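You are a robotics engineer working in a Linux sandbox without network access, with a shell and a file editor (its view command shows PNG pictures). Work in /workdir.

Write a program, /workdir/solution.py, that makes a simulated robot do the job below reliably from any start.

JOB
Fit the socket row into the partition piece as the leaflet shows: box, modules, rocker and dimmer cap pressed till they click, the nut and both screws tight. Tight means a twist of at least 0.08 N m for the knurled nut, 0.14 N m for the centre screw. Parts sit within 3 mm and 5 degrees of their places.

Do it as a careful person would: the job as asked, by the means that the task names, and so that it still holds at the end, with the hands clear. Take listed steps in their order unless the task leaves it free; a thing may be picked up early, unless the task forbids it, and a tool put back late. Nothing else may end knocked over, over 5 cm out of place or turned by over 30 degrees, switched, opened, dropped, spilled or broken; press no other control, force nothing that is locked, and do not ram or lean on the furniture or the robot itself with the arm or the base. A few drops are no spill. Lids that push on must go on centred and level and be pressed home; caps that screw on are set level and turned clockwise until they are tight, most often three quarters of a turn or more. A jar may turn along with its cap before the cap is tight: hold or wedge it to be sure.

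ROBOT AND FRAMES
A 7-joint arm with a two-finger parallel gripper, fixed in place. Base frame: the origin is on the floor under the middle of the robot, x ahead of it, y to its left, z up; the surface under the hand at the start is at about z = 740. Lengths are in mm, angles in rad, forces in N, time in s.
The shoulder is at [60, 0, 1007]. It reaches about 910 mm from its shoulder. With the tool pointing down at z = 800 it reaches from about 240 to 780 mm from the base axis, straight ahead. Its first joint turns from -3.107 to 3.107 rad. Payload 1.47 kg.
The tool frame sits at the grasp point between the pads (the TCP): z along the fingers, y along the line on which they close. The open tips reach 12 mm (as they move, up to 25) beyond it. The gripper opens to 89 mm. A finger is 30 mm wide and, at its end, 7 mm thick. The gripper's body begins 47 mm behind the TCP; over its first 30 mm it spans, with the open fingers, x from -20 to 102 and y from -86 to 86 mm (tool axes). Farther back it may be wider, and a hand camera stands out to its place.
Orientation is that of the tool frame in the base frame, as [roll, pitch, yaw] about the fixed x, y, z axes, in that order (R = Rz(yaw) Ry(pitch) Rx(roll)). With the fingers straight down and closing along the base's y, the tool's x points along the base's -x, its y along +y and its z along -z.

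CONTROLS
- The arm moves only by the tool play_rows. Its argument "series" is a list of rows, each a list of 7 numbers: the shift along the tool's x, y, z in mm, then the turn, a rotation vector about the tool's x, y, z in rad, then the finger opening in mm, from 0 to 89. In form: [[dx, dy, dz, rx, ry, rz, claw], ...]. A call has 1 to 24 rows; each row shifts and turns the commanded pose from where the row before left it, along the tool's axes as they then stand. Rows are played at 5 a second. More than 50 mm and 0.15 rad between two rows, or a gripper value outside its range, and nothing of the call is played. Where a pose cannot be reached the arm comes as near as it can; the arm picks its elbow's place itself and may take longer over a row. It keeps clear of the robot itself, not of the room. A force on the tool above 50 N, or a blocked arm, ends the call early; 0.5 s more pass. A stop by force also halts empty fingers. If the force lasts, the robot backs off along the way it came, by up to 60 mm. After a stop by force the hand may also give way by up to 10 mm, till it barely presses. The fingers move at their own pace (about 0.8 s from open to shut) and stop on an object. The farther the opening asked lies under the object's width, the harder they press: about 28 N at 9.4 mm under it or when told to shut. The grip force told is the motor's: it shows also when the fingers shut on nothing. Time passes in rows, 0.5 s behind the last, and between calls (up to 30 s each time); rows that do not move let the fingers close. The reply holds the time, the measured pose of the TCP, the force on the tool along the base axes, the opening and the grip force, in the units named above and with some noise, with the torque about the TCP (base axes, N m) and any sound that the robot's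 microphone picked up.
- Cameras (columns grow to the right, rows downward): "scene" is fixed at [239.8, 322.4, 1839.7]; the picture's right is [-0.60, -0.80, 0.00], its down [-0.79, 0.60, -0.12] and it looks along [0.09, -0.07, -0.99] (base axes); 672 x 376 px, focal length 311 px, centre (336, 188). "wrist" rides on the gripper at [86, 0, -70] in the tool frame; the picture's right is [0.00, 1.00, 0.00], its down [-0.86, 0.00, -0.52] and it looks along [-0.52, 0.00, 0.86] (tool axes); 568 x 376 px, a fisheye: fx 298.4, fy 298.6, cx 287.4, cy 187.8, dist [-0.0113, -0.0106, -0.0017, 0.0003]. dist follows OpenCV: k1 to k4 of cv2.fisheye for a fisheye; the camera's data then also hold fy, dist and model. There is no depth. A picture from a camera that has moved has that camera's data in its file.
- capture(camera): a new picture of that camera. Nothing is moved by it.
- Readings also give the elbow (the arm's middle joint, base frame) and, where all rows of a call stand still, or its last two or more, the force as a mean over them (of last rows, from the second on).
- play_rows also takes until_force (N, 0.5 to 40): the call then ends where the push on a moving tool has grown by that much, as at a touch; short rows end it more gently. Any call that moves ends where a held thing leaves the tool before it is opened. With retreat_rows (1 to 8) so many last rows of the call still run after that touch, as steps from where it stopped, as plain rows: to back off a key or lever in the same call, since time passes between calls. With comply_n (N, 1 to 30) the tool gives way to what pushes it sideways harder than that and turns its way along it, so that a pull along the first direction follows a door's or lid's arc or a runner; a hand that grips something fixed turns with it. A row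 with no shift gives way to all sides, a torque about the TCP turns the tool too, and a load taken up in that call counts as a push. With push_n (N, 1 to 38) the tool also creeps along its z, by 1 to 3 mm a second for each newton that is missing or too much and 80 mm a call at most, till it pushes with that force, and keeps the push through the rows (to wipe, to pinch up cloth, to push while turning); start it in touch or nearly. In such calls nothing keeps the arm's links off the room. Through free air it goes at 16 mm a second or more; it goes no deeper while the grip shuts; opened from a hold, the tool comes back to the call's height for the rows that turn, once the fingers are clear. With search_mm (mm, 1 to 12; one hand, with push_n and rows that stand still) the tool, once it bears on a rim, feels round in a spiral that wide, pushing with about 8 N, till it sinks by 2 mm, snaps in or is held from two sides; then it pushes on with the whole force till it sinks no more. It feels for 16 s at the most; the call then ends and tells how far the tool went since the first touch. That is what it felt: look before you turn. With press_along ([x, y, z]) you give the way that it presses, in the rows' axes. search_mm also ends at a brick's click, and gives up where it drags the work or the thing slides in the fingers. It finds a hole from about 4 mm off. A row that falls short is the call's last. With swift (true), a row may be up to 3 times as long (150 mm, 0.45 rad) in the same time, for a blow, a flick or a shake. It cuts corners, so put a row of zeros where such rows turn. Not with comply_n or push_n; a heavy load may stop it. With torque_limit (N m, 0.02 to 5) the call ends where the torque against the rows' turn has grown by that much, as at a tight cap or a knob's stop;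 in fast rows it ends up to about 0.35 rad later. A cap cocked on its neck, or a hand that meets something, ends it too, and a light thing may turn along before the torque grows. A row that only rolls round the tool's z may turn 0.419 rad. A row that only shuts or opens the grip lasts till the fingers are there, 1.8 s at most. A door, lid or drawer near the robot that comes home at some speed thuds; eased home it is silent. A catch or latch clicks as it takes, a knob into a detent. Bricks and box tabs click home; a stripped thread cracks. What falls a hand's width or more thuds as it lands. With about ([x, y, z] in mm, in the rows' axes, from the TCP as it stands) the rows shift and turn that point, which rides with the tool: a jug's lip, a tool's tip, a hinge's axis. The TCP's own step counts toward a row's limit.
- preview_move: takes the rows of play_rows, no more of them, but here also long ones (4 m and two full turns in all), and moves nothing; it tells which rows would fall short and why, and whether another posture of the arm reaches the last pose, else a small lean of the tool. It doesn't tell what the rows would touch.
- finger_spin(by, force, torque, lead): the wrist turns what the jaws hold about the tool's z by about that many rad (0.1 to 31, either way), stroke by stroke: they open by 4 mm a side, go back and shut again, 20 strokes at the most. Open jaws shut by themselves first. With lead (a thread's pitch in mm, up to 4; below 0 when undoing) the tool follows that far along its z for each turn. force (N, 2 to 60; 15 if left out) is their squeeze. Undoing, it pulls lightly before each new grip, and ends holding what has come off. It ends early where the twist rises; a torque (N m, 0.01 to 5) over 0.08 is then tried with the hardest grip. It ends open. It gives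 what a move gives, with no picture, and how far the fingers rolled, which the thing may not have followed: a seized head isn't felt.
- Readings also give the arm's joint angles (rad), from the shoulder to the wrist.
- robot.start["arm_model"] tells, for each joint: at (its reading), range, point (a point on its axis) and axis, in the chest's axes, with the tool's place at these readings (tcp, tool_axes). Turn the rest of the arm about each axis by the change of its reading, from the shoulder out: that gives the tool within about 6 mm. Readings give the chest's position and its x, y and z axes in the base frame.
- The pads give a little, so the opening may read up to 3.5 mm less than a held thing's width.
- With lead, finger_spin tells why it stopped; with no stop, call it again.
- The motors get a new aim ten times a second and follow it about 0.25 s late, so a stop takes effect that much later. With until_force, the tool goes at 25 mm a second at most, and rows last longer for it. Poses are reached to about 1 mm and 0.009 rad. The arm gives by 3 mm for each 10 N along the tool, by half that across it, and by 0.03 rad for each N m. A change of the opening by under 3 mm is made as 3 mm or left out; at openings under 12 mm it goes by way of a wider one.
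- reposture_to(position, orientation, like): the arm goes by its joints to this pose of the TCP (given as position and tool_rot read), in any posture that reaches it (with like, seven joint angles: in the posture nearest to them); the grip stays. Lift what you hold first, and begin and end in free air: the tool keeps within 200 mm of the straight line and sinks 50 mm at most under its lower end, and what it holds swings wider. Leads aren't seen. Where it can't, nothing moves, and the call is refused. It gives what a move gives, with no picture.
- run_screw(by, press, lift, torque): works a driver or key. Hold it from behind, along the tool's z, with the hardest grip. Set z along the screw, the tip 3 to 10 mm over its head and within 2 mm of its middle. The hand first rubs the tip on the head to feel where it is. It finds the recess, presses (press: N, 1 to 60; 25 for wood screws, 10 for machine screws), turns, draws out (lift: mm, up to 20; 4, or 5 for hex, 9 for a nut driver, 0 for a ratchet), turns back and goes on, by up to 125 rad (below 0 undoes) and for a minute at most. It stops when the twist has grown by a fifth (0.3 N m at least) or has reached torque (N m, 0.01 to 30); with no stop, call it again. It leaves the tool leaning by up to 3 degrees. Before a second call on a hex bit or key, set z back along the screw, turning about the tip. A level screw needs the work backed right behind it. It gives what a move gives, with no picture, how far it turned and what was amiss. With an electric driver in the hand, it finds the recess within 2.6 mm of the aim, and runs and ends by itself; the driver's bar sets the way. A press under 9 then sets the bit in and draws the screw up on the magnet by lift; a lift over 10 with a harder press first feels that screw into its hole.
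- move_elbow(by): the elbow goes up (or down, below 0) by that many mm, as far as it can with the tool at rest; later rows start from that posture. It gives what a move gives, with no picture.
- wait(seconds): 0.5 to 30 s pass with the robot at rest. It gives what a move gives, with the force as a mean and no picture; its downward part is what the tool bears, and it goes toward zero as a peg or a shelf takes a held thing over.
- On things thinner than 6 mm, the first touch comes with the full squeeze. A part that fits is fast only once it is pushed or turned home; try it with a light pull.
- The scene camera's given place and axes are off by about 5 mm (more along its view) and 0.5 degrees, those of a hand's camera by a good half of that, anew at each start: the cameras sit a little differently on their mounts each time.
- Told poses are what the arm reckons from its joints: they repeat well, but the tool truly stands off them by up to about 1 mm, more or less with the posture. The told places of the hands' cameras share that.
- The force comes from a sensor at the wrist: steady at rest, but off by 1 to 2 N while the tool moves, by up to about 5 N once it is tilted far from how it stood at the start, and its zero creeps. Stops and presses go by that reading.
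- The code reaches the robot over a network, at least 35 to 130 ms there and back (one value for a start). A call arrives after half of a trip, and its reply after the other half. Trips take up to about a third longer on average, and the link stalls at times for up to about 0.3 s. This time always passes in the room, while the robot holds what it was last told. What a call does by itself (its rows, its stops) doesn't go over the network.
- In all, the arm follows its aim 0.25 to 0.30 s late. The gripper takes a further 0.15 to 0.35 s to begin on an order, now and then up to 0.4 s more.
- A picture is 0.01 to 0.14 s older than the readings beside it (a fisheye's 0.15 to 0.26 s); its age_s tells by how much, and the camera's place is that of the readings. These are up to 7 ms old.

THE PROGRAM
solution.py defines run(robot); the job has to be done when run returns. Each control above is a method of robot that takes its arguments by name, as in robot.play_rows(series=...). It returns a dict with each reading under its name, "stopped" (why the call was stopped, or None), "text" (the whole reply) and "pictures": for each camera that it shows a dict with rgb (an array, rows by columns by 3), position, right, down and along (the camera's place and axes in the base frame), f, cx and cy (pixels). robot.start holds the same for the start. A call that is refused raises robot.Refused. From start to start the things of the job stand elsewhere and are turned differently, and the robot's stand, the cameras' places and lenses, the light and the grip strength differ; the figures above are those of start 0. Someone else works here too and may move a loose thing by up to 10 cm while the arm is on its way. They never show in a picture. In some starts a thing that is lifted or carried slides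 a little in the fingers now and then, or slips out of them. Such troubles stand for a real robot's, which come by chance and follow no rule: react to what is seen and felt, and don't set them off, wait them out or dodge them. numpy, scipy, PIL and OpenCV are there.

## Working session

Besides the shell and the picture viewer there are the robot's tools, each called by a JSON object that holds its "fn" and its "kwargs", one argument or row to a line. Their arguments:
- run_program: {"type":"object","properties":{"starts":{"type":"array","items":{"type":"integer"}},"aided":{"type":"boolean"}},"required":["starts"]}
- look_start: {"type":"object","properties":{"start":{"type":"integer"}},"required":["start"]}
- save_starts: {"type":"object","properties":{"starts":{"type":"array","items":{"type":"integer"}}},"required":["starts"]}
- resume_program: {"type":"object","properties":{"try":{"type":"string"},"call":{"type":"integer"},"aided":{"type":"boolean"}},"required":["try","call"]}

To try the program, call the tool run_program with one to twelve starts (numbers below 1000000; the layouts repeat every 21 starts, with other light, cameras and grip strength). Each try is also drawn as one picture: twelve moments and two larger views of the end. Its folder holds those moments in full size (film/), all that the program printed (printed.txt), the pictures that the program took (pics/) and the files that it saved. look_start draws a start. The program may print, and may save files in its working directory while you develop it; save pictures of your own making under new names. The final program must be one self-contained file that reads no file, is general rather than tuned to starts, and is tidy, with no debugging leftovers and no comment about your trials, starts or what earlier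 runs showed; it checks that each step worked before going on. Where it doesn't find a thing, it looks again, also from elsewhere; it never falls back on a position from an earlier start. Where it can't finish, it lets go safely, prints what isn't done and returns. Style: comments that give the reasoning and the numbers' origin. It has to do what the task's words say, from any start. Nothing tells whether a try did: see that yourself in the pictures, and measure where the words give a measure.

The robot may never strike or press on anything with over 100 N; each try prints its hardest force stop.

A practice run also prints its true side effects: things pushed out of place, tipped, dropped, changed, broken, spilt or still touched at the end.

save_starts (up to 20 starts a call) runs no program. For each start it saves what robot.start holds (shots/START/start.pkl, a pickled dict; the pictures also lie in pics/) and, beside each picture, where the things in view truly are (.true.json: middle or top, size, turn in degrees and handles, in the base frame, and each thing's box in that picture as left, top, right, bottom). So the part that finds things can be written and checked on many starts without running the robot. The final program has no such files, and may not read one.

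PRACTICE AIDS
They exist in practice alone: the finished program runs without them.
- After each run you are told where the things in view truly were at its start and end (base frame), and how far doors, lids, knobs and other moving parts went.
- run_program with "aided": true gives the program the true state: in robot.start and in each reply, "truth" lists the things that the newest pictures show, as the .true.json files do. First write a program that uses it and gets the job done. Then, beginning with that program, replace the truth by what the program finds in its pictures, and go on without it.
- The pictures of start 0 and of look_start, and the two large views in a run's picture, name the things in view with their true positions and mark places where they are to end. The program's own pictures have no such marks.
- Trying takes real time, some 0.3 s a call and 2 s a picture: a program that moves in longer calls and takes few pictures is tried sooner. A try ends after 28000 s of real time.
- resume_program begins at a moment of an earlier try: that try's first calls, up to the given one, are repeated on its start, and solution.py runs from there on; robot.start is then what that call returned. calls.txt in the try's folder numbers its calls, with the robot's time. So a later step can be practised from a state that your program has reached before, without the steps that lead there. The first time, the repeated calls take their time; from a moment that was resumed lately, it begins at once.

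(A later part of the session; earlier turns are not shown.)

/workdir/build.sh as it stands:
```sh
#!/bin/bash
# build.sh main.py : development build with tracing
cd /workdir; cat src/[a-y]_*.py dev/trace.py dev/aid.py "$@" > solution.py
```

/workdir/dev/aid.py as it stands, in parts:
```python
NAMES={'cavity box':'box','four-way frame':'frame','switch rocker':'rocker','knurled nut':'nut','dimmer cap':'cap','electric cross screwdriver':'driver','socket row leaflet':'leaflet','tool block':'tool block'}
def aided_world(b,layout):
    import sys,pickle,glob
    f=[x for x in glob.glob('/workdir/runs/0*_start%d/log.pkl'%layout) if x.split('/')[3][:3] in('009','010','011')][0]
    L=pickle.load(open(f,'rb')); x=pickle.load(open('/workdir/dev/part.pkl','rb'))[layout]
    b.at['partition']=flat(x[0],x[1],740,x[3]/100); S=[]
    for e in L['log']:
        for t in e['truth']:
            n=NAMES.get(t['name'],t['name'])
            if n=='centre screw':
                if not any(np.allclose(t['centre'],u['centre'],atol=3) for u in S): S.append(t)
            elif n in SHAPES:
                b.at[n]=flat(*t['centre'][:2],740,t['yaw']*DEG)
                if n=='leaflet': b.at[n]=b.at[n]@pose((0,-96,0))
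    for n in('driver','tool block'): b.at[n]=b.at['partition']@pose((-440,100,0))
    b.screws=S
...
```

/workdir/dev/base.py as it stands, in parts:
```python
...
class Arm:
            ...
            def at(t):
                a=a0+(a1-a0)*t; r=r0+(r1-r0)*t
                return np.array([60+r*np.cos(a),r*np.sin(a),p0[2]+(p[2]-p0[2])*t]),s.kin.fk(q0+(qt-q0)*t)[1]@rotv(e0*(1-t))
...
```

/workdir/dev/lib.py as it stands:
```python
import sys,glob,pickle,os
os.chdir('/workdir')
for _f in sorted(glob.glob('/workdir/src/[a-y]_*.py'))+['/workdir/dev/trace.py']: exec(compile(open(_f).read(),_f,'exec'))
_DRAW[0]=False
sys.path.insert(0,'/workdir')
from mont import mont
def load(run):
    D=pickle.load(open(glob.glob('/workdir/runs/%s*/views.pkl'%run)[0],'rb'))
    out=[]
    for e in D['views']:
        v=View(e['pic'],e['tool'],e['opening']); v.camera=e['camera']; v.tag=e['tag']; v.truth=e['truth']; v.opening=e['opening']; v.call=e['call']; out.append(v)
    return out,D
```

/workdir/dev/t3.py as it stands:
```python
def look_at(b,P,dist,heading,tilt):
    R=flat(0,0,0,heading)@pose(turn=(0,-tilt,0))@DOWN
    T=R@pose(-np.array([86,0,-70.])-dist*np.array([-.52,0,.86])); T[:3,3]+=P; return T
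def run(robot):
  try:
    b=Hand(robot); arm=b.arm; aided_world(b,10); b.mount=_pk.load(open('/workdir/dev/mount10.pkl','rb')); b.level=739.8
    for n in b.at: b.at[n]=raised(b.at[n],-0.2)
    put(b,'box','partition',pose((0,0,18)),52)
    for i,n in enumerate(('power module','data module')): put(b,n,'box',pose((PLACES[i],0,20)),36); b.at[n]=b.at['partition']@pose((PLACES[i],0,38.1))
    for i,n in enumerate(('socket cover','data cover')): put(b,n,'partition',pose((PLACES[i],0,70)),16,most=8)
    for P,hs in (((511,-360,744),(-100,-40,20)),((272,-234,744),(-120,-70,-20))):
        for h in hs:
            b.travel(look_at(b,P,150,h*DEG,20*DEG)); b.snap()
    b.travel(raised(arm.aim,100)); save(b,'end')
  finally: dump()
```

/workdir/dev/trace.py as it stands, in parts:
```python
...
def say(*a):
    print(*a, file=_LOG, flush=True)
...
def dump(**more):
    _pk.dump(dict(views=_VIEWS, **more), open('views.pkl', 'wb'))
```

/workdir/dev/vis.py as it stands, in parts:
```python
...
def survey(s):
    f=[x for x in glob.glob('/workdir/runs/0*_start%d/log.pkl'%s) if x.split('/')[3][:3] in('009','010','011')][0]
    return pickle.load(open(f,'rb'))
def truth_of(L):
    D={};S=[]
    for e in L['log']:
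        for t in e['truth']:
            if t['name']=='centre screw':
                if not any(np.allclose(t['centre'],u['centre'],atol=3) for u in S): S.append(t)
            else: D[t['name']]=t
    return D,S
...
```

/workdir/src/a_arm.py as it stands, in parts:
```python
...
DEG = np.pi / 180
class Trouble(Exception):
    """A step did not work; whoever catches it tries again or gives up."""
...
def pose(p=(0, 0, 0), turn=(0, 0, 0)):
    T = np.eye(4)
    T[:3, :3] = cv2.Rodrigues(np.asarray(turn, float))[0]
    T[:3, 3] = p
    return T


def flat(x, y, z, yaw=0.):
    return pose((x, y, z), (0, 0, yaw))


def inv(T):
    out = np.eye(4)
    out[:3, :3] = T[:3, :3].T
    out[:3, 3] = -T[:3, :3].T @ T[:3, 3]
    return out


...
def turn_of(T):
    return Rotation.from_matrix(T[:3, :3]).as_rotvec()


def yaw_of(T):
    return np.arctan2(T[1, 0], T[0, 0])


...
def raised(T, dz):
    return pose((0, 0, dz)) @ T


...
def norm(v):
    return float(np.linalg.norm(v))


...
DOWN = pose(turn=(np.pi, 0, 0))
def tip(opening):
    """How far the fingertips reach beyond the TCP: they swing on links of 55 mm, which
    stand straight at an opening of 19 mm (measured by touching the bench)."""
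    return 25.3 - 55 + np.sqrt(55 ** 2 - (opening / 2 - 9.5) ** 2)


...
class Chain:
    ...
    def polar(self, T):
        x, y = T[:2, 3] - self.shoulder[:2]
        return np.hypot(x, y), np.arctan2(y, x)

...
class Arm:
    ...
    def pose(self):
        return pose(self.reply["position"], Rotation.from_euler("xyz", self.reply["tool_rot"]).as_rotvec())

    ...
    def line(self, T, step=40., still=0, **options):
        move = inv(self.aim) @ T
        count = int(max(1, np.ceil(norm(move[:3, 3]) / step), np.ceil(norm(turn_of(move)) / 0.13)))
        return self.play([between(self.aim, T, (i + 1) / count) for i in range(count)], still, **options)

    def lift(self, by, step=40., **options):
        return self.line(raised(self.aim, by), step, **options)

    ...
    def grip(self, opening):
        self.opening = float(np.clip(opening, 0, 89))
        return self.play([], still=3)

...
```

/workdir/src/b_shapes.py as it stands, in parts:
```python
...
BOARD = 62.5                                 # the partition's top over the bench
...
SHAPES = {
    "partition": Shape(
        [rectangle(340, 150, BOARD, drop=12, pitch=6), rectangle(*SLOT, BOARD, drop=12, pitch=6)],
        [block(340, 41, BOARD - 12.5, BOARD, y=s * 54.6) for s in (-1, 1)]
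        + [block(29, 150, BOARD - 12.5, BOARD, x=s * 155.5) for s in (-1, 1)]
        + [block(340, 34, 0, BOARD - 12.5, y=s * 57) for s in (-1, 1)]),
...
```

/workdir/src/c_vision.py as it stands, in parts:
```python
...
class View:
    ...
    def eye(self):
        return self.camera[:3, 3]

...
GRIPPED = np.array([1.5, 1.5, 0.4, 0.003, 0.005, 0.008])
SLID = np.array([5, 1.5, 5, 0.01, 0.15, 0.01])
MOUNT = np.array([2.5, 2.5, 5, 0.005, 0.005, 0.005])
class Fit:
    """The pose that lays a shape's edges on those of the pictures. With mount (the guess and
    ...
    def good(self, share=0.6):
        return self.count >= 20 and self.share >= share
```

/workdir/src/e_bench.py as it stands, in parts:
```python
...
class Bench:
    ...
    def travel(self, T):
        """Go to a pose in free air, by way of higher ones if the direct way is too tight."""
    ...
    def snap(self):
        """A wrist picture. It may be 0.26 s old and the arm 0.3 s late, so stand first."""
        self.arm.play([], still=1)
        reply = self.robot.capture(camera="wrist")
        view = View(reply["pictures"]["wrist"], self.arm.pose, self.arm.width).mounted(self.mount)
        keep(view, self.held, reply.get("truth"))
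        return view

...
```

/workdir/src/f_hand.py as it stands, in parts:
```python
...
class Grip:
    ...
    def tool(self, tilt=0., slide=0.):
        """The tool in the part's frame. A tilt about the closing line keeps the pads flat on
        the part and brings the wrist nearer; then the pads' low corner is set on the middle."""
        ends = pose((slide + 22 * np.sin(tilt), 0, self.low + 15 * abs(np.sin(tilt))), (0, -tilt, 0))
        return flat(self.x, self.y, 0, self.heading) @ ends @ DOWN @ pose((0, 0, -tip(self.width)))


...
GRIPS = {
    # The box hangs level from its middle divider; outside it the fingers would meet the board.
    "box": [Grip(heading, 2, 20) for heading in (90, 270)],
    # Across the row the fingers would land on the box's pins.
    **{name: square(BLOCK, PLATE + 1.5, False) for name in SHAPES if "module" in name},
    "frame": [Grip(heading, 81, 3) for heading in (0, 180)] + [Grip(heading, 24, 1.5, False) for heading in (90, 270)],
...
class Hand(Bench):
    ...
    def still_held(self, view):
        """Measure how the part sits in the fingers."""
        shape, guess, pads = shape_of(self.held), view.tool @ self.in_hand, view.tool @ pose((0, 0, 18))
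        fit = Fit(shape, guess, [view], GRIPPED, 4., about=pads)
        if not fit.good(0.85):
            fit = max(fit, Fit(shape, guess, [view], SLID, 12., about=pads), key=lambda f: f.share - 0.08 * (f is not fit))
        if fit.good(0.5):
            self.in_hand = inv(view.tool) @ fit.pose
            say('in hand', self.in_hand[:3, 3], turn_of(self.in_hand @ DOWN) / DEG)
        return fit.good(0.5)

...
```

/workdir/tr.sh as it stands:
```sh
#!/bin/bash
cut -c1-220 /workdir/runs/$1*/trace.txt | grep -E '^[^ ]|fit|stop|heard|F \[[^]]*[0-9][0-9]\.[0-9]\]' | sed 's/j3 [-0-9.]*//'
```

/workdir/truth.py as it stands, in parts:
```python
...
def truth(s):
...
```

View /workdir/v/a.png

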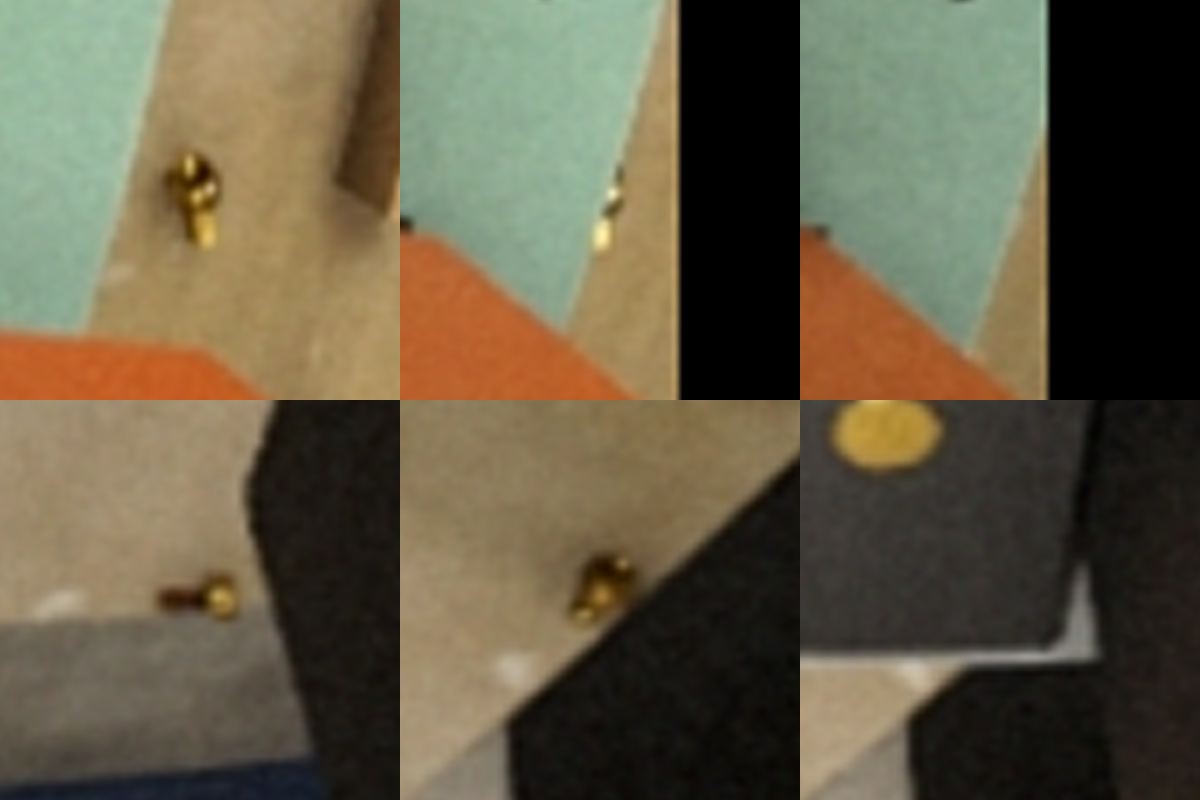

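```bash
cd /workdir && cut -c1-170 runs/020*/trace.txt | sed 's/j3 [-0-9.]*//' | sed -n '6,75p'
```

```text
  #5 rows3  t 7.2 [354.8, -136.4, 874.7] F [-0.1, 0.1, 0.0] w 17.5 0.0  
  #6 rows1  t 8.0 [353.7, -137.4, 859.9] F [0.1, 0.2, 0.1] w 17.5 0.0  
  #7 rows13 {'until_force': 6} t 11.7 [353.9, -137.4, 784.5] F [0.0, 0.0, 0.1] w 17.5 0.0  
  #8 rows3  t 13.3 [353.9, -137.4, 784.5] F [0.1, 0.0, 0.0] w 2.1 24.9  
  #9 rows4  t 14.7 [354.4, -136.1, 874.9] F [0.0, 0.2, -1.3] w 2.1 24.5  
  #10 rows1  t 15.5 [354.6, -136.2, 874.4] F [-0.3, 0.2, -1.3] w 2.1 24.3  
  #11 capture 1 box
   fit 2 ['box'] [ 354.33 -137.26  830.14] [ -0.14   0.07 -87.25] share 0.94 n 253 miss 0.22
in hand [-0.32  1.06 44.26] [-0.16 -0.05 90.17]
  #12 reposture_to  t 17.1 [495.2, -110.1, 893.6] F [-0.1, 0.0, -1.3] w 2.1 24.5  
  #13 rows1  t 17.9 [495.0, -110.3, 894.0] F [-0.2, 0.1, -1.3] w 2.1 24.2  
  #14 capture 2 box
   fit 3 ['box'] [ 494.05 -110.67  849.73] [ -0.26   0.09 -89.83] share 0.49 n 256 miss 0.25
   fit 4 ['box'] [ 496.   -111.56  845.42] [  2.57  -3.35 -89.5 ] share 0.55 n 251 miss 0.29
   fit 5 ['partition'] [ 494.67 -111.6   739.58] [ -0.02  -0.   -90.13] share 0.95 n 150 miss 0.18
err [-0.14  0.12 92.16] [ 0.05 -0.14  0.24]
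  #15 rows2  t 19.2 [494.6, -110.5, 854.1] F [-0.1, 0.0, -1.2] w 2.1 24.0  
  #16 rows1  t 20.0 [494.6, -110.6, 854.4] F [-0.1, 0.1, -1.2] w 2.1 24.4  
  #17 capture 3 box
   fit 6 ['box'] [ 493.94 -111.91  810.19] [  0.02  -0.26 -89.78] share 0.45 n 254 miss 0.28
   fit 7 ['box'] [ 500.57 -110.67  813.38] [  2.78  -3.17 -89.66] share 0.53 n 223 miss 0.24
   fit 8 ['partition'] [ 494.6  -111.35  739.93] [ -0.06  -0.01 -90.13] share 0.84 n 127 miss 0.21
err [ 0.44 -0.23 52.21] [ 0.07 -0.12  0.25]
  #18 rows1  t 21.0 [494.6, -110.6, 853.9] F [0.0, 0.0, -1.1] w 2.1 24.6  
  #19 rows24 {'until_force': 5} t 22.6 [494.5, -110.2, 848.3] F [-1.0, 0.3, -1.0] w 2.1 24.6  stopped in row 5: FORCE
first stop at 46.113385511295405
  #20 rows1  t 23.4 [494.6, -110.2, 848.4] F [-0.9, 0.0, -1.1] w 2.1 24.8  
  #21 capture 4 box
  #22 rows3  t 24.7 [494.2, -110.3, 843.7] F [-0.7, 0.3, -0.9] w 2.1 24.4  
  #23 rows3  t 25.9 [493.7, -109.9, 839.2] F [0.8, -0.3, -0.9] w 2.1 25.2  
  #24 rows3  t 27.1 [493.4, -109.8, 834.6] F [2.5, -0.7, -0.2] w 2.1 24.4  
  #25 rows3  t 28.4 [493.4, -109.6, 829.5] F [2.6, -1.2, -0.1] w 2.1 24.9  
  #26 rows3  t 29.6 [493.1, -109.6, 825.1] F [3.4, -0.1, 0.0] w 2.1 24.6  
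  #27 rows3  t 30.8 [493.2, -109.6, 820.1] F [3.1, 0.2, 0.2] w 2.1 24.6  
  #28 rows3  t 32.0 [493.2, -109.6, 815.2] F [3.7, -2.0, 0.7] w 2.1 24.9  
  #29 rows3  t 33.2 [493.2, -110.0, 810.6] F [4.6, -0.8, -0.1] w 2.1 24.6  
  #30 rows3  t 34.4 [493.2, -110.1, 809.6] F [1.9, 0.0, 4.6] w 2.1 24.8  
  #31 rows3  t 35.6 [494.1, -110.0, 809.4] F [-3.6, -0.3, 19.2] w 2.1 25.1  
  #32 rows3  t 36.8 [494.0, -110.1, 809.2] F [-6.0, 1.5, 27.7] w 2.1 24.5  
  #33 rows3  t 38.0 [493.4, -110.0, 808.1] F [-8.4, 1.9, 35.6] w 2.1 25.2  heard: snap
  #34 rows4  t 39.5 [493.4, -110.0, 808.1] F [8.1, -2.8, -11.8] w 2.1 24.3  
  #35 rows2  t 40.5 [493.6, -110.1, 808.1] F [-3.3, 0.6, 1.3] w 2.1 24.3  
  #36 rows2  t 41.5 [493.6, -110.1, 808.1] F [-0.5, -0.2, -3.0] w 2.1 24.2  
pressed True 5.913385511295473 5.913385511295473
  #37 rows3  t 43.1 [493.8, -109.8, 809.1] F [-0.1, 0.0, -0.1] w 16.1 0.0  
  #38 rows3  t 44.3 [492.9, -109.9, 899.1] F [-0.2, 0.1, 0.0] w 16.1 0.1  
  #39 rows3  t 46.3 [493.5, -109.9, 899.1] F [-0.1, 0.0, -0.2] w 88.9 0.1  
  #40 rows1  t 47.1 [493.5, -109.9, 899.2] F [-0.2, 0.0, -0.2] w 88.9 0.0  
  #41 capture 5 None
   fit 9 ['box'] [ 493.85 -111.1   757.66] [ -0.12  -0.23 -90.01] share 0.98 n 300 miss 0.16
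box in partition [-0.23 -0.76 17.73] [ 0.1  -0.18  0.12]
== saved box at call 41
  #42 rows3  t 48.5 [493.5, -109.9, 899.2] F [-0.3, 0.0, -0.2] w 88.9 0.1  
  #43 reposture_to  t 50.0 [393.9, -351.5, 882.8] F [0.0, -0.2, 0.0] w 88.9 0.1  
  #44 rows1  t 50.8 [394.9, -350.2, 882.9] F [0.0, 0.2, -0.1] w 88.9 0.1  
  #45 capture 6 None
   fit 10 ['power module'] [ 394.72 -351.21  739.91] [-0.04 -0.03 31.87] share 1.00 n 165 miss 0.13
  #46 rows3  t 52.8 [394.9, -350.1, 882.9] F [0.1, 0.1, -0.1] w 61.9 0.0  
  #47 rows1  t 53.6 [395.1, -351.3, 868.4] F [-0.1, 0.0, 0.0] w 61.9 0.1  
  #48 rows13 {'until_force': 6} t 57.2 [394.9, -351.5, 792.6] F [0.1, 0.1, -0.1] w 61.9 0.0  
  #49 rows3  t 59.0 [394.8, -351.4, 792.6] F [-0.1, -0.1, 0.1] w 45.8 27.8  
  #50 rows4  t 60.4 [394.8, -349.6, 883.3] F [0.0, 0.4, -0.8] w 45.8 28.1  
  #51 rows1  t 61.2 [394.7, -350.2, 882.5] F [0.0, 0.0, -0.9] w 45.8 28.3  
  #52 capture 7 power module
   fit 11 ['power module'] [ 393.59 -350.59  829.51] [ 0.09 -0.1  32.1 ] share 0.86 n 122 miss 0.19
in hand [-0.26  1.23 52.98] [  0.06  -0.02 -90.08]
  #53 reposture_to  t 63.1 [499.4, -41.9, 905.5] F [0.9, 2.6, 0.3] w 16.4 2.0  stopped: the held thing left the tool; the commanded pose is now the measured one
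```

```bash
cd /workdir && cat > dev/c10.py <<'E'
from meas import *
Vs,D=load('020')
g=GRIPS['box'][1].tool()
for v in Vs[1:5]:
    best=None
    for dz in (0,4,8):
      for dx in (-4,0,4):
        f=Fit(SHAPES['box'],v.tool@pose((dx,1.1,dz))@inv(g),[v],np.array([3,1,3,.03,.1,.01]),5.,about=v.tool@pose((0,0,18)))
        if best is None or f.share>best.share: best=f
    R=inv(v.tool)@best.pose@g; print(R[:3,3],turn_of(R)/DEG,best.share,best.miss)
E
cd dev; time python3 c10.py
```

```text
[-0.2   1.01 -0.4 ] [-0.08 -0.13  0.16] 0.9407114624505929 0.21095071809306756
[0.19 1.18 5.74] [-0.07 -0.56  0.06] 0.9828178694158075 0.20768501660014177
[-0.19  1.49  5.88] [-0.07 -0.58  0.04] 0.9894736842105263 0.1860680295649854
[-0.14  1.24  5.69] [-0.08 -0.55  0.17] 0.9745454545454545 0.20253408747842055
real	0m2.241s
user	0m2.295s
sys	0m0.105s
```

```bash
cd /workdir && python3 - <<'E'
s=open('src/f_hand.py').read()
a=s.index('        fit = Fit(shape, guess, [view], GRIPPED'); b=s.index('        if fit.good(0.5):')
s=s[:a]+'''        fit = Fit(shape, guess, [view], GRIPPED, 4., about=pads)
        for slid in (2, 6, 10, 14):
            if not fit.good(0.8):
                other = Fit(shape, raised(guess, -slid), [view], SLID, 6., about=pads)
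                fit = other if other.share > fit.share + 0.08 else fit
'''+s[b:]
open('src/f_hand.py','w').write(s)
s=open('src/c_vision.py').read()
s=s.replace("SLID = np.array([5, 1.5, 5, 0.01, 0.15, 0.01])","SLID = np.array([2, 1, 3, 0.005, 0.05, 0.008])")
open('src/c_vision.py','w').write(s)
s=open('src/e_bench.py').read()
s+='''
    def calibrate(self):
        """The told camera pose is off by some mm. Pictures of the partition from four rolls of
        the wrist show by how much, but for the height, which a light touch gives."""
        arm, views, centre = self.arm, [], self.at["partition"]
        bearing = self.chain.polar(centre)[1]
        for roll in (-130, -45, 45, 130):
            self.travel(flat(*centre[:2, 3], self.level + 195, bearing + roll * DEG) @ DOWN)
            views.append(self.snap())
        spread = np.array([15, 15, 5, 0.003, 0.003, 0.1])
        fit = Fit(SHAPES["partition"], centre, views, spread, 14., mount=(np.eye(4), MOUNT))
        over = flat(*fit.pose[:2, 3], self.level + BOARD + tip(20), yaw_of(fit.pose)) @ flat(0, -55, 0, np.pi / 2) @ DOWN
        self.travel(raised(over, 60))
        arm.grip(20)
        arm.line(raised(over, 12), until_force=3)
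        if not arm.line(raised(over, -12), step=1.5, until_force=3):
            raise Trouble("the partition was not felt where it was seen")
        self.level = arm.pose[2, 3] - tip(20) - BOARD
        arm.lift(60)
        spread[2] = 0.05
        fit = Fit(SHAPES["partition"], flat(*fit.pose[:2, 3], self.level, yaw_of(fit.pose)), views, spread, 6.,
                  mount=(fit.mount, MOUNT))
        if not fit.good(0.7):
            raise Trouble("the partition does not fit its pictures")
        self.mount, self.at["partition"] = fit.mount, flat(*fit.pose[:2, 3], self.level, yaw_of(fit.pose))
        say("mount", self.mount[:3, 3], turn_of(self.mount) / DEG, self.level, fit.share, turn_of(fit.pose) / DEG)
'''
open('src/e_bench.py','w').write(s)
s=open('dev/aid.py').read()
s=s.replace("def aided_world(b,layout):\n    import sys,pickle,glob\n","""def aided_world(b):
    import sys,pickle,glob
    T0={t['name']:t['centre'] for t in b.robot.start['truth']}
    def miss(i):
        L={t['name']:t['centre'] for t in pickle.load(open('/workdir/dev/truth.pkl','rb'))[i]}
        return np.median([norm(np.array(L[n])-T0[n]) for n in T0 if n in L])
    layout=min(range(20),key=miss); say('layout',layout)
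""")
open('dev/aid.py','w').write(s)
s=open('dev/t3.py').read()
s=s.replace("aided_world(b,10); b.mount=_pk.load(open('/workdir/dev/mount10.pkl','rb')); b.level=739.8\n    for n in b.at: b.at[n]=raised(b.at[n],-0.2)","aided_world(b); b.calibrate()")
open('dev/t3.py','w').write(s)
E
cd dev; python3 - <<'E'
import vis,pickle
out={}
for s in range(20):
    D,S=vis.truth_of(vis.survey(s)); out[s]=list(D.values())+S
pickle.dump(out,open('truth.pkl','wb'))
E
cd ..; ./build.sh dev/h2.py dev/t3.py
```

```text
(no output)
```

{"fn": "run_program", "kwargs": {
  "starts": [31,52],
  "aided": true
}}

```text
start 31: the program crashed; ended at 254 s after 199 calls; force stops 0; side effects: none; picture: runs/021_start31/film.png
truly, at the start (base frame, mm): four-way frame middle [453.0, 127.0, 746.0], turned -2.0 degrees; socket cover middle [322.0, 221.0, 747.0], turned 102.0 degrees; data cover middle [551.0, 238.0, 747.0], turned -102.0 degrees; dimmer cover middle [418.0, 247.0, 744.0], turned -87.0 degrees; cavity box middle [355.0, -136.0, 765.0], turned -87.0 degrees; power module middle [395.0, -350.0, 759.0], turned 32.0 degrees; data module middle [317.0, -460.0, 759.0], turned -98.0 degrees; switch module middle [425.0, -489.0, 759.0], turned -104.0 degrees; dimmer module middle [662.0, -453.0, 770.0], turned -43.0 degrees; switch rocker middle [666.0, 162.0, 747.0], turned 110.0 degrees; knurled nut middle [509.0, -477.0, 744.0], turned 117.0 degrees; dimmer cap middle [617.0, -158.0, 751.0], turned 140.0 degrees; centre screw middle [272.0, -234.0, 744.0], turned 106.0 degrees; centre screw middle [511.0, -360.0, 744.0], turned -137.0 degrees; socket row leaflet middle [785.0, -146.0, 873.0], turned -95.0 degrees
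truly, at the end (base frame, mm): four-way frame middle [453.0, 127.0, 746.0], turned -2.0 degrees; socket cover middle [495.0, -4.0, 817.0], turned -90.0 degrees; data cover middle [495.0, -75.0, 817.0], turned -90.0 degrees; dimmer cover middle [418.0, 247.0, 744.0], turned -87.0 degrees; cavity box middle [495.0, -110.0, 783.0], turned -90.0 degrees; power module middle [495.0, -3.0, 797.0], turned 90.0 degrees; data module middle [495.0, -74.0, 797.0], turned -90.0 degrees; switch module middle [425.0, -489.0, 759.0], turned -104.0 degrees; dimmer module middle [662.0, -453.0, 770.0], turned -43.0 degrees; switch rocker middle [666.0, 162.0, 747.0], turned 110.0 degrees; knurled nut middle [509.0, -477.0, 744.0], turned 117.0 degrees; dimmer cap middle [617.0, -158.0, 751.0], turned 140.0 degrees; centre screw middle [272.0, -234.0, 744.0], turned 106.0 degrees; centre screw middle [511.0, -360.0, 744.0], turned -137.0 degrees
truly, parts that move: way bar (green end pushed in: it drives in; red: o slides from -5 (shut) to 5 (open) mm: 5 at the start, 5 to 5 on the way, 5 at the end; electric cross screwdriver shaft turns from 0 (shut) to 360 (open) degrees: -0 at the start, -0 to -0 on the way, -0 at the end
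Traceback (most recent call last):
  File "solution.py", line 892, in run
    b.travel(look_at(b,P,150,h*DEG,20*DEG)); b.snap()
    ~~~~~~~~^^^^^^^^^^^^^^^^^^^^^^^^^^^^^^^
  File "solution.py", line 570, in travel
    raise Trouble("a pose is out of reach")
<run_path>.Trouble: a pose is out of reach

start 52: the program crashed; ended at 268 s after 206 calls; force stops 0; side effects: none; picture: runs/021_start52/film.png
truly, at the start (base frame, mm): four-way frame middle [453.0, 127.0, 746.0], turned -2.0 degrees; socket cover middle [322.0, 221.0, 747.0], turned 102.0 degrees; data cover middle [551.0, 238.0, 747.0], turned -102.0 degrees; dimmer cover middle [418.0, 247.0, 744.0], turned -87.0 degrees; cavity box middle [355.0, -136.0, 765.0], turned -87.0 degrees; power module middle [395.0, -350.0, 759.0], turned 32.0 degrees; data module middle [317.0, -460.0, 759.0], turned -98.0 degrees; switch module middle [425.0, -489.0, 759.0], turned -104.0 degrees; dimmer module middle [662.0, -453.0, 770.0], turned -43.0 degrees; switch rocker middle [666.0, 162.0, 747.0], turned 110.0 degrees; knurled nut middle [509.0, -477.0, 744.0], turned 117.0 degrees; dimmer cap middle [617.0, -158.0, 751.0], turned 140.0 degrees; centre screw middle [272.0, -234.0, 744.0], turned 106.0 degrees; centre screw middle [511.0, -360.0, 744.0], turned -137.0 degrees; socket row leaflet middle [785.0, -146.0, 873.0], turned -95.0 degrees; electric cross screwdriver middle [595.0, 329.0, 899.0], turned 0.0 degrees
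truly, at the end (base frame, mm): four-way frame middle [453.0, 127.0, 746.0], turned -2.0 degrees; socket cover middle [495.0, -4.0, 818.0], turned -91.0 degrees; data cover middle [495.0, -75.0, 817.0], turned -90.0 degrees; dimmer cover middle [418.0, 247.0, 744.0], turned -87.0 degrees; cavity box middle [495.0, -110.0, 783.0], turned -90.0 degrees; data module middle [495.0, -74.0, 797.0], turned -90.0 degrees; switch module middle [425.0, -489.0, 759.0], turned -104.0 degrees; dimmer module middle [662.0, -453.0, 770.0], turned -43.0 degrees; switch rocker middle [666.0, 162.0, 747.0], turned 110.0 degrees; knurled nut middle [509.0, -477.0, 744.0], turned 117.0 degrees; dimmer cap middle [617.0, -158.0, 751.0], turned 140.0 degrees; centre screw middle [272.0, -234.0, 744.0], turned 106.0 degrees; centre screw middle [511.0, -360.0, 744.0], turned -137.0 degrees
truly, parts that move: way bar (green end pushed in: it drives in; red: o slides from -5 (shut) to 5 (open) mm: 5 at the start, 5 to 5 on the way, 5 at the end; electric cross screwdriver shaft turns from 0 (shut) to 360 (open) degrees: -0 at the start, -0 to -0 on the way, -0 at the end
Traceback (most recent call last):
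  File "solution.py", line 892, in run
    b.travel(look_at(b,P,150,h*DEG,20*DEG)); b.snap()
    ~~~~~~~~^^^^^^^^^^^^^^^^^^^^^^^^^^^^^^^
  File "solution.py", line 570, in travel
    raise Trouble("a pose is out of reach")
<run_path>.Trouble: a pose is out of reach
```

```bash
cd /workdir && for s in 31 52; do ./tr.sh 021_start$s | grep -v -E 'fit|rows'; done
```

```text
layout 10
mount [-1.8  -0.83  2.13] [-0.32 -0.09 -0.02] 739.8022727742318 0.9887640449438202 [ -0.05   0.17 -90.28]
in hand [-0.42 -0.99 43.97] [-0.08  0.   90.22]
in hand [-0.19 -0.56 43.88] [-0.07  0.09 90.25]
err [ 0.42 -0.6  92.05] [ 0.08  0.09 -0.11]
in hand [-0.37 -0.81 43.86] [-0.14 -0.02 90.28]
err [-1.75 -0.93 51.29] [ 0.03  0.09 -0.09]
in hand [-0.51 -0.58 43.45] [-0.07  0.07 90.28]
err [-0.5  -0.33 51.84] [-0.02  0.14 -0.13]
first stop at 41.03694136157071
pressed True -1.063058638429311 -1.063058638429311
box in partition [-2.11 -1.53 16.64] [ 0.11 -0.06  0.  ]
== saved box at call 61
in hand [-0.18 -0.23 53.05] [ -0.19   0.11 -89.76]
in hand [ 0.28 -0.95 53.07] [ 0.42  0.49 90.41]
err [-1.18  1.41 76.21] [ 0.56  0.   -0.19]
in hand [ 0.3  -0.91 52.93] [ 0.44  0.51 90.44]
err [-0.33  0.36 35.75] [ 0.32  0.11 -0.23]
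first stop at 1.1471227769037569
pressed True 0.04712277690373412 0.04712277690373412
power module in partition [-108.25   -1.45   36.09] [-0.04 -0.25 -0.13]
== saved power module at call 92
in hand [-0.22 -0.76 53.14] [ 0.2   0.24 90.46]
in hand [ 0.12 -0.68 52.96] [ 0.23  0.3  90.57]
err [ 0.22  0.25 76.37] [-0.17  0.09 -0.16]
in hand [-0.12 -0.47 53.06] [ 0.34  0.42 90.57]
err [-0.59  0.01 35.85] [-0.04 -0.02 -0.08]
first stop at 1.1525842277633274
pressed True -1.1474157722366272 -1.1474157722366272
data module in partition [-37.16  -1.72  35.86] [-0.53 -0.27  0.35]
== saved data module at call 124
in hand [-0.06 -0.5  28.93] [-0.02  0.21  0.2 ]
in hand [-0.85  0.42 28.83] [-0.    0.3   0.12]
err [-0.71  0.99 57.51] [0.06 0.06 0.01]
in hand [-1.39  0.49 28.42] [0.02 0.27 0.08]
err [-0.14 -0.22 16.26] [ 0.09 -0.03  0.08]
first stop at 0.5575826833744486
pressed False 0.05758268337444861 0.5575826833744486
socket cover in partition [-107.98   -0.11   68.66] [-0.48  0.14  0.01]
== saved socket cover at call 153
in hand [-0.19  0.71 28.97] [-0.04 -0.1   0.17]
in hand [ 0.02  0.58 28.75] [-0.02 -0.21  0.25]
err [ 0.12 -0.06 55.94] [-0.25  0.03 -0.16]
in hand [-0.4   0.67 28.55] [-0.03 -0.33  0.26]
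err [ 1.23 -0.36 16.56] [-0.25  0.09 -0.17]
in hand [-0.12  0.49 28.61] [-0.04 -0.34  0.25]
err [ 0.22 -0.07 15.69] [-0.22  0.12 -0.15]
first stop at -0.5089971134028701
pressed False -0.5089971134028701 0.3910028865972208
data cover in partition [-36.44  -0.06  68.84] [-0.02  0.67 -0.01]
== saved data cover at call 184
layout 10
mount [ 1.96 -2.69  2.43] [0.03 0.18 0.09] 739.8022727742318 0.9609467455621302 [ -0.13   0.07 -89.95]
in hand [-0.64 -1.11 43.85] [-0.28 -0.12 89.93]
in hand [-0.36 -0.89 43.83] [-0.23 -0.06 89.92]
err [-0.13 -0.48 92.03] [ 0.13 -0.03  0.23]
in hand [-0.4  -1.12 44.03] [-0.24 -0.03 89.92]
err [-2.27 -0.49 50.51] [ 0.13 -0.05  0.22]
in hand [-0.54 -1.15 43.72] [-0.29 -0.07 89.91]
err [-0.72  0.06 51.76] [ 0.08 -0.05  0.25]
first stop at 42.16618778929285
pressed False 20.566187789292826 26.76618778929287
box in partition [-4.02 -1.54 44.77] [-0.21 -0.05 -0.04]
== saved box at call 59
in hand [-0.03 -0.54 53.51] [ -0.21   0.2  -90.02]
in hand [-0.11 -0.94 53.15] [-0.27 -0.27 90.01]
err [-0.31  0.33 76.07] [-0.51  0.01 -0.04]
in hand [ 0.21 -1.11 53.65] [ 0.21  0.23 90.05]
err [-0.38  0.09 36.16] [ 0.63  0.07 -0.09]
first stop at -5.440475424259603
pressed True -28.84047542425958 -29.040475424259625
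power module in partition [-109.82   -2.32   37.21] [-1.15  0.11 -0.51]
== saved power module at call 95
in hand [ 0.03 -1.08 53.35] [ 0.31  0.3  89.86]
in hand [-0.49 -1.46 53.16] [-0.03  0.01 89.77]
err [ 0.11 -0.8  76.5 ] [-0.3   0.06  0.08]
in hand [-0.05 -0.98 53.13] [ 0.26  0.32 89.82]
err [ 0.05 -0.49 36.23] [0.09 0.05 0.03]
first stop at -6.372809357488222
pressed True -29.172809357488177 -29.172809357488177
data module in partition [-38.62  -2.97  35.14] [-2.11 -0.28  0.31]
== saved data module at call 130
in hand [-0.3  -0.38 29.18] [-0.02  0.02  0.16]
in hand [-1.4   0.42 29.17] [-0.01  0.05  0.15]
err [-0.73  0.44 58.07] [0.06 0.07 0.2 ]
in hand [-1.46  0.41 29.18] [-0.01 -0.02  0.16]
err [-0.31  0.07 16.19] [0.06 0.06 0.2 ]
first stop at 1.2915443135419764
pressed False 1.091544313541931 1.2915443135419764
socket cover in partition [-109.61    0.41   69.99] [ 0.39  1.09 -1.18]
== saved socket cover at call 160
in hand [-1.32  0.12 28.92] [ 0.02 -0.13 -0.13]
in hand [-0.83  0.15 28.31] [ 0.05 -0.4  -0.18]
err [ 0.56 -0.47 56.39] [-0.01  0.29 -0.03]
in hand [-1.22  0.04 28.31] [ 0.08 -0.38 -0.16]
err [ 0.04 -0.03 16.16] [ 0.07 -0.06 -0.05]
first stop at 1.8580904968920322
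pressed False -0.7419095031079905 -0.7419095031079905
data cover in partition [-38.74  -0.11  67.07] [-0.48  1.82 -0.01]
== saved data cover at call 191
```

```bash
cd /workdir; wc -l src/* dev/*.py; cat build.sh tr.sh
```

```text
  238 src/a_arm.py
  151 src/b_shapes.py
  132 src/c_vision.py
  106 src/e_bench.py
  164 src/f_hand.py
   30 dev/aid.py
   33 dev/ba.py
   92 dev/base.py
    7 dev/c1.py
   10 dev/c10.py
   10 dev/c2.py
    3 dev/c3.py
   12 dev/c4.py
   12 dev/c5.py
   14 dev/c6.py
    9 dev/c7.py
   10 dev/c8.py
    7 dev/c9.py
   23 dev/h2.py
   12 dev/lib.py
   24 dev/m1.py
   32 dev/m2.py
   39 dev/meas.py
   18 dev/t1.py
   37 dev/t2.py
   14 dev/t3.py
   36 dev/trace.py
   81 dev/vis.py
 1356 total
#!/bin/bash
# build.sh main.py : development build with tracing
cd /workdir; cat src/[a-y]_*.py dev/trace.py dev/aid.py "$@" > solution.py
#!/bin/bash
cut -c1-220 /workdir/runs/$1*/trace.txt | grep -E '^[^ ]|fit|stop|heard|F \[[^]]*[0-9][0-9]\.[0-9]\]' | sed 's/j3 [-0-9.]*//'
```

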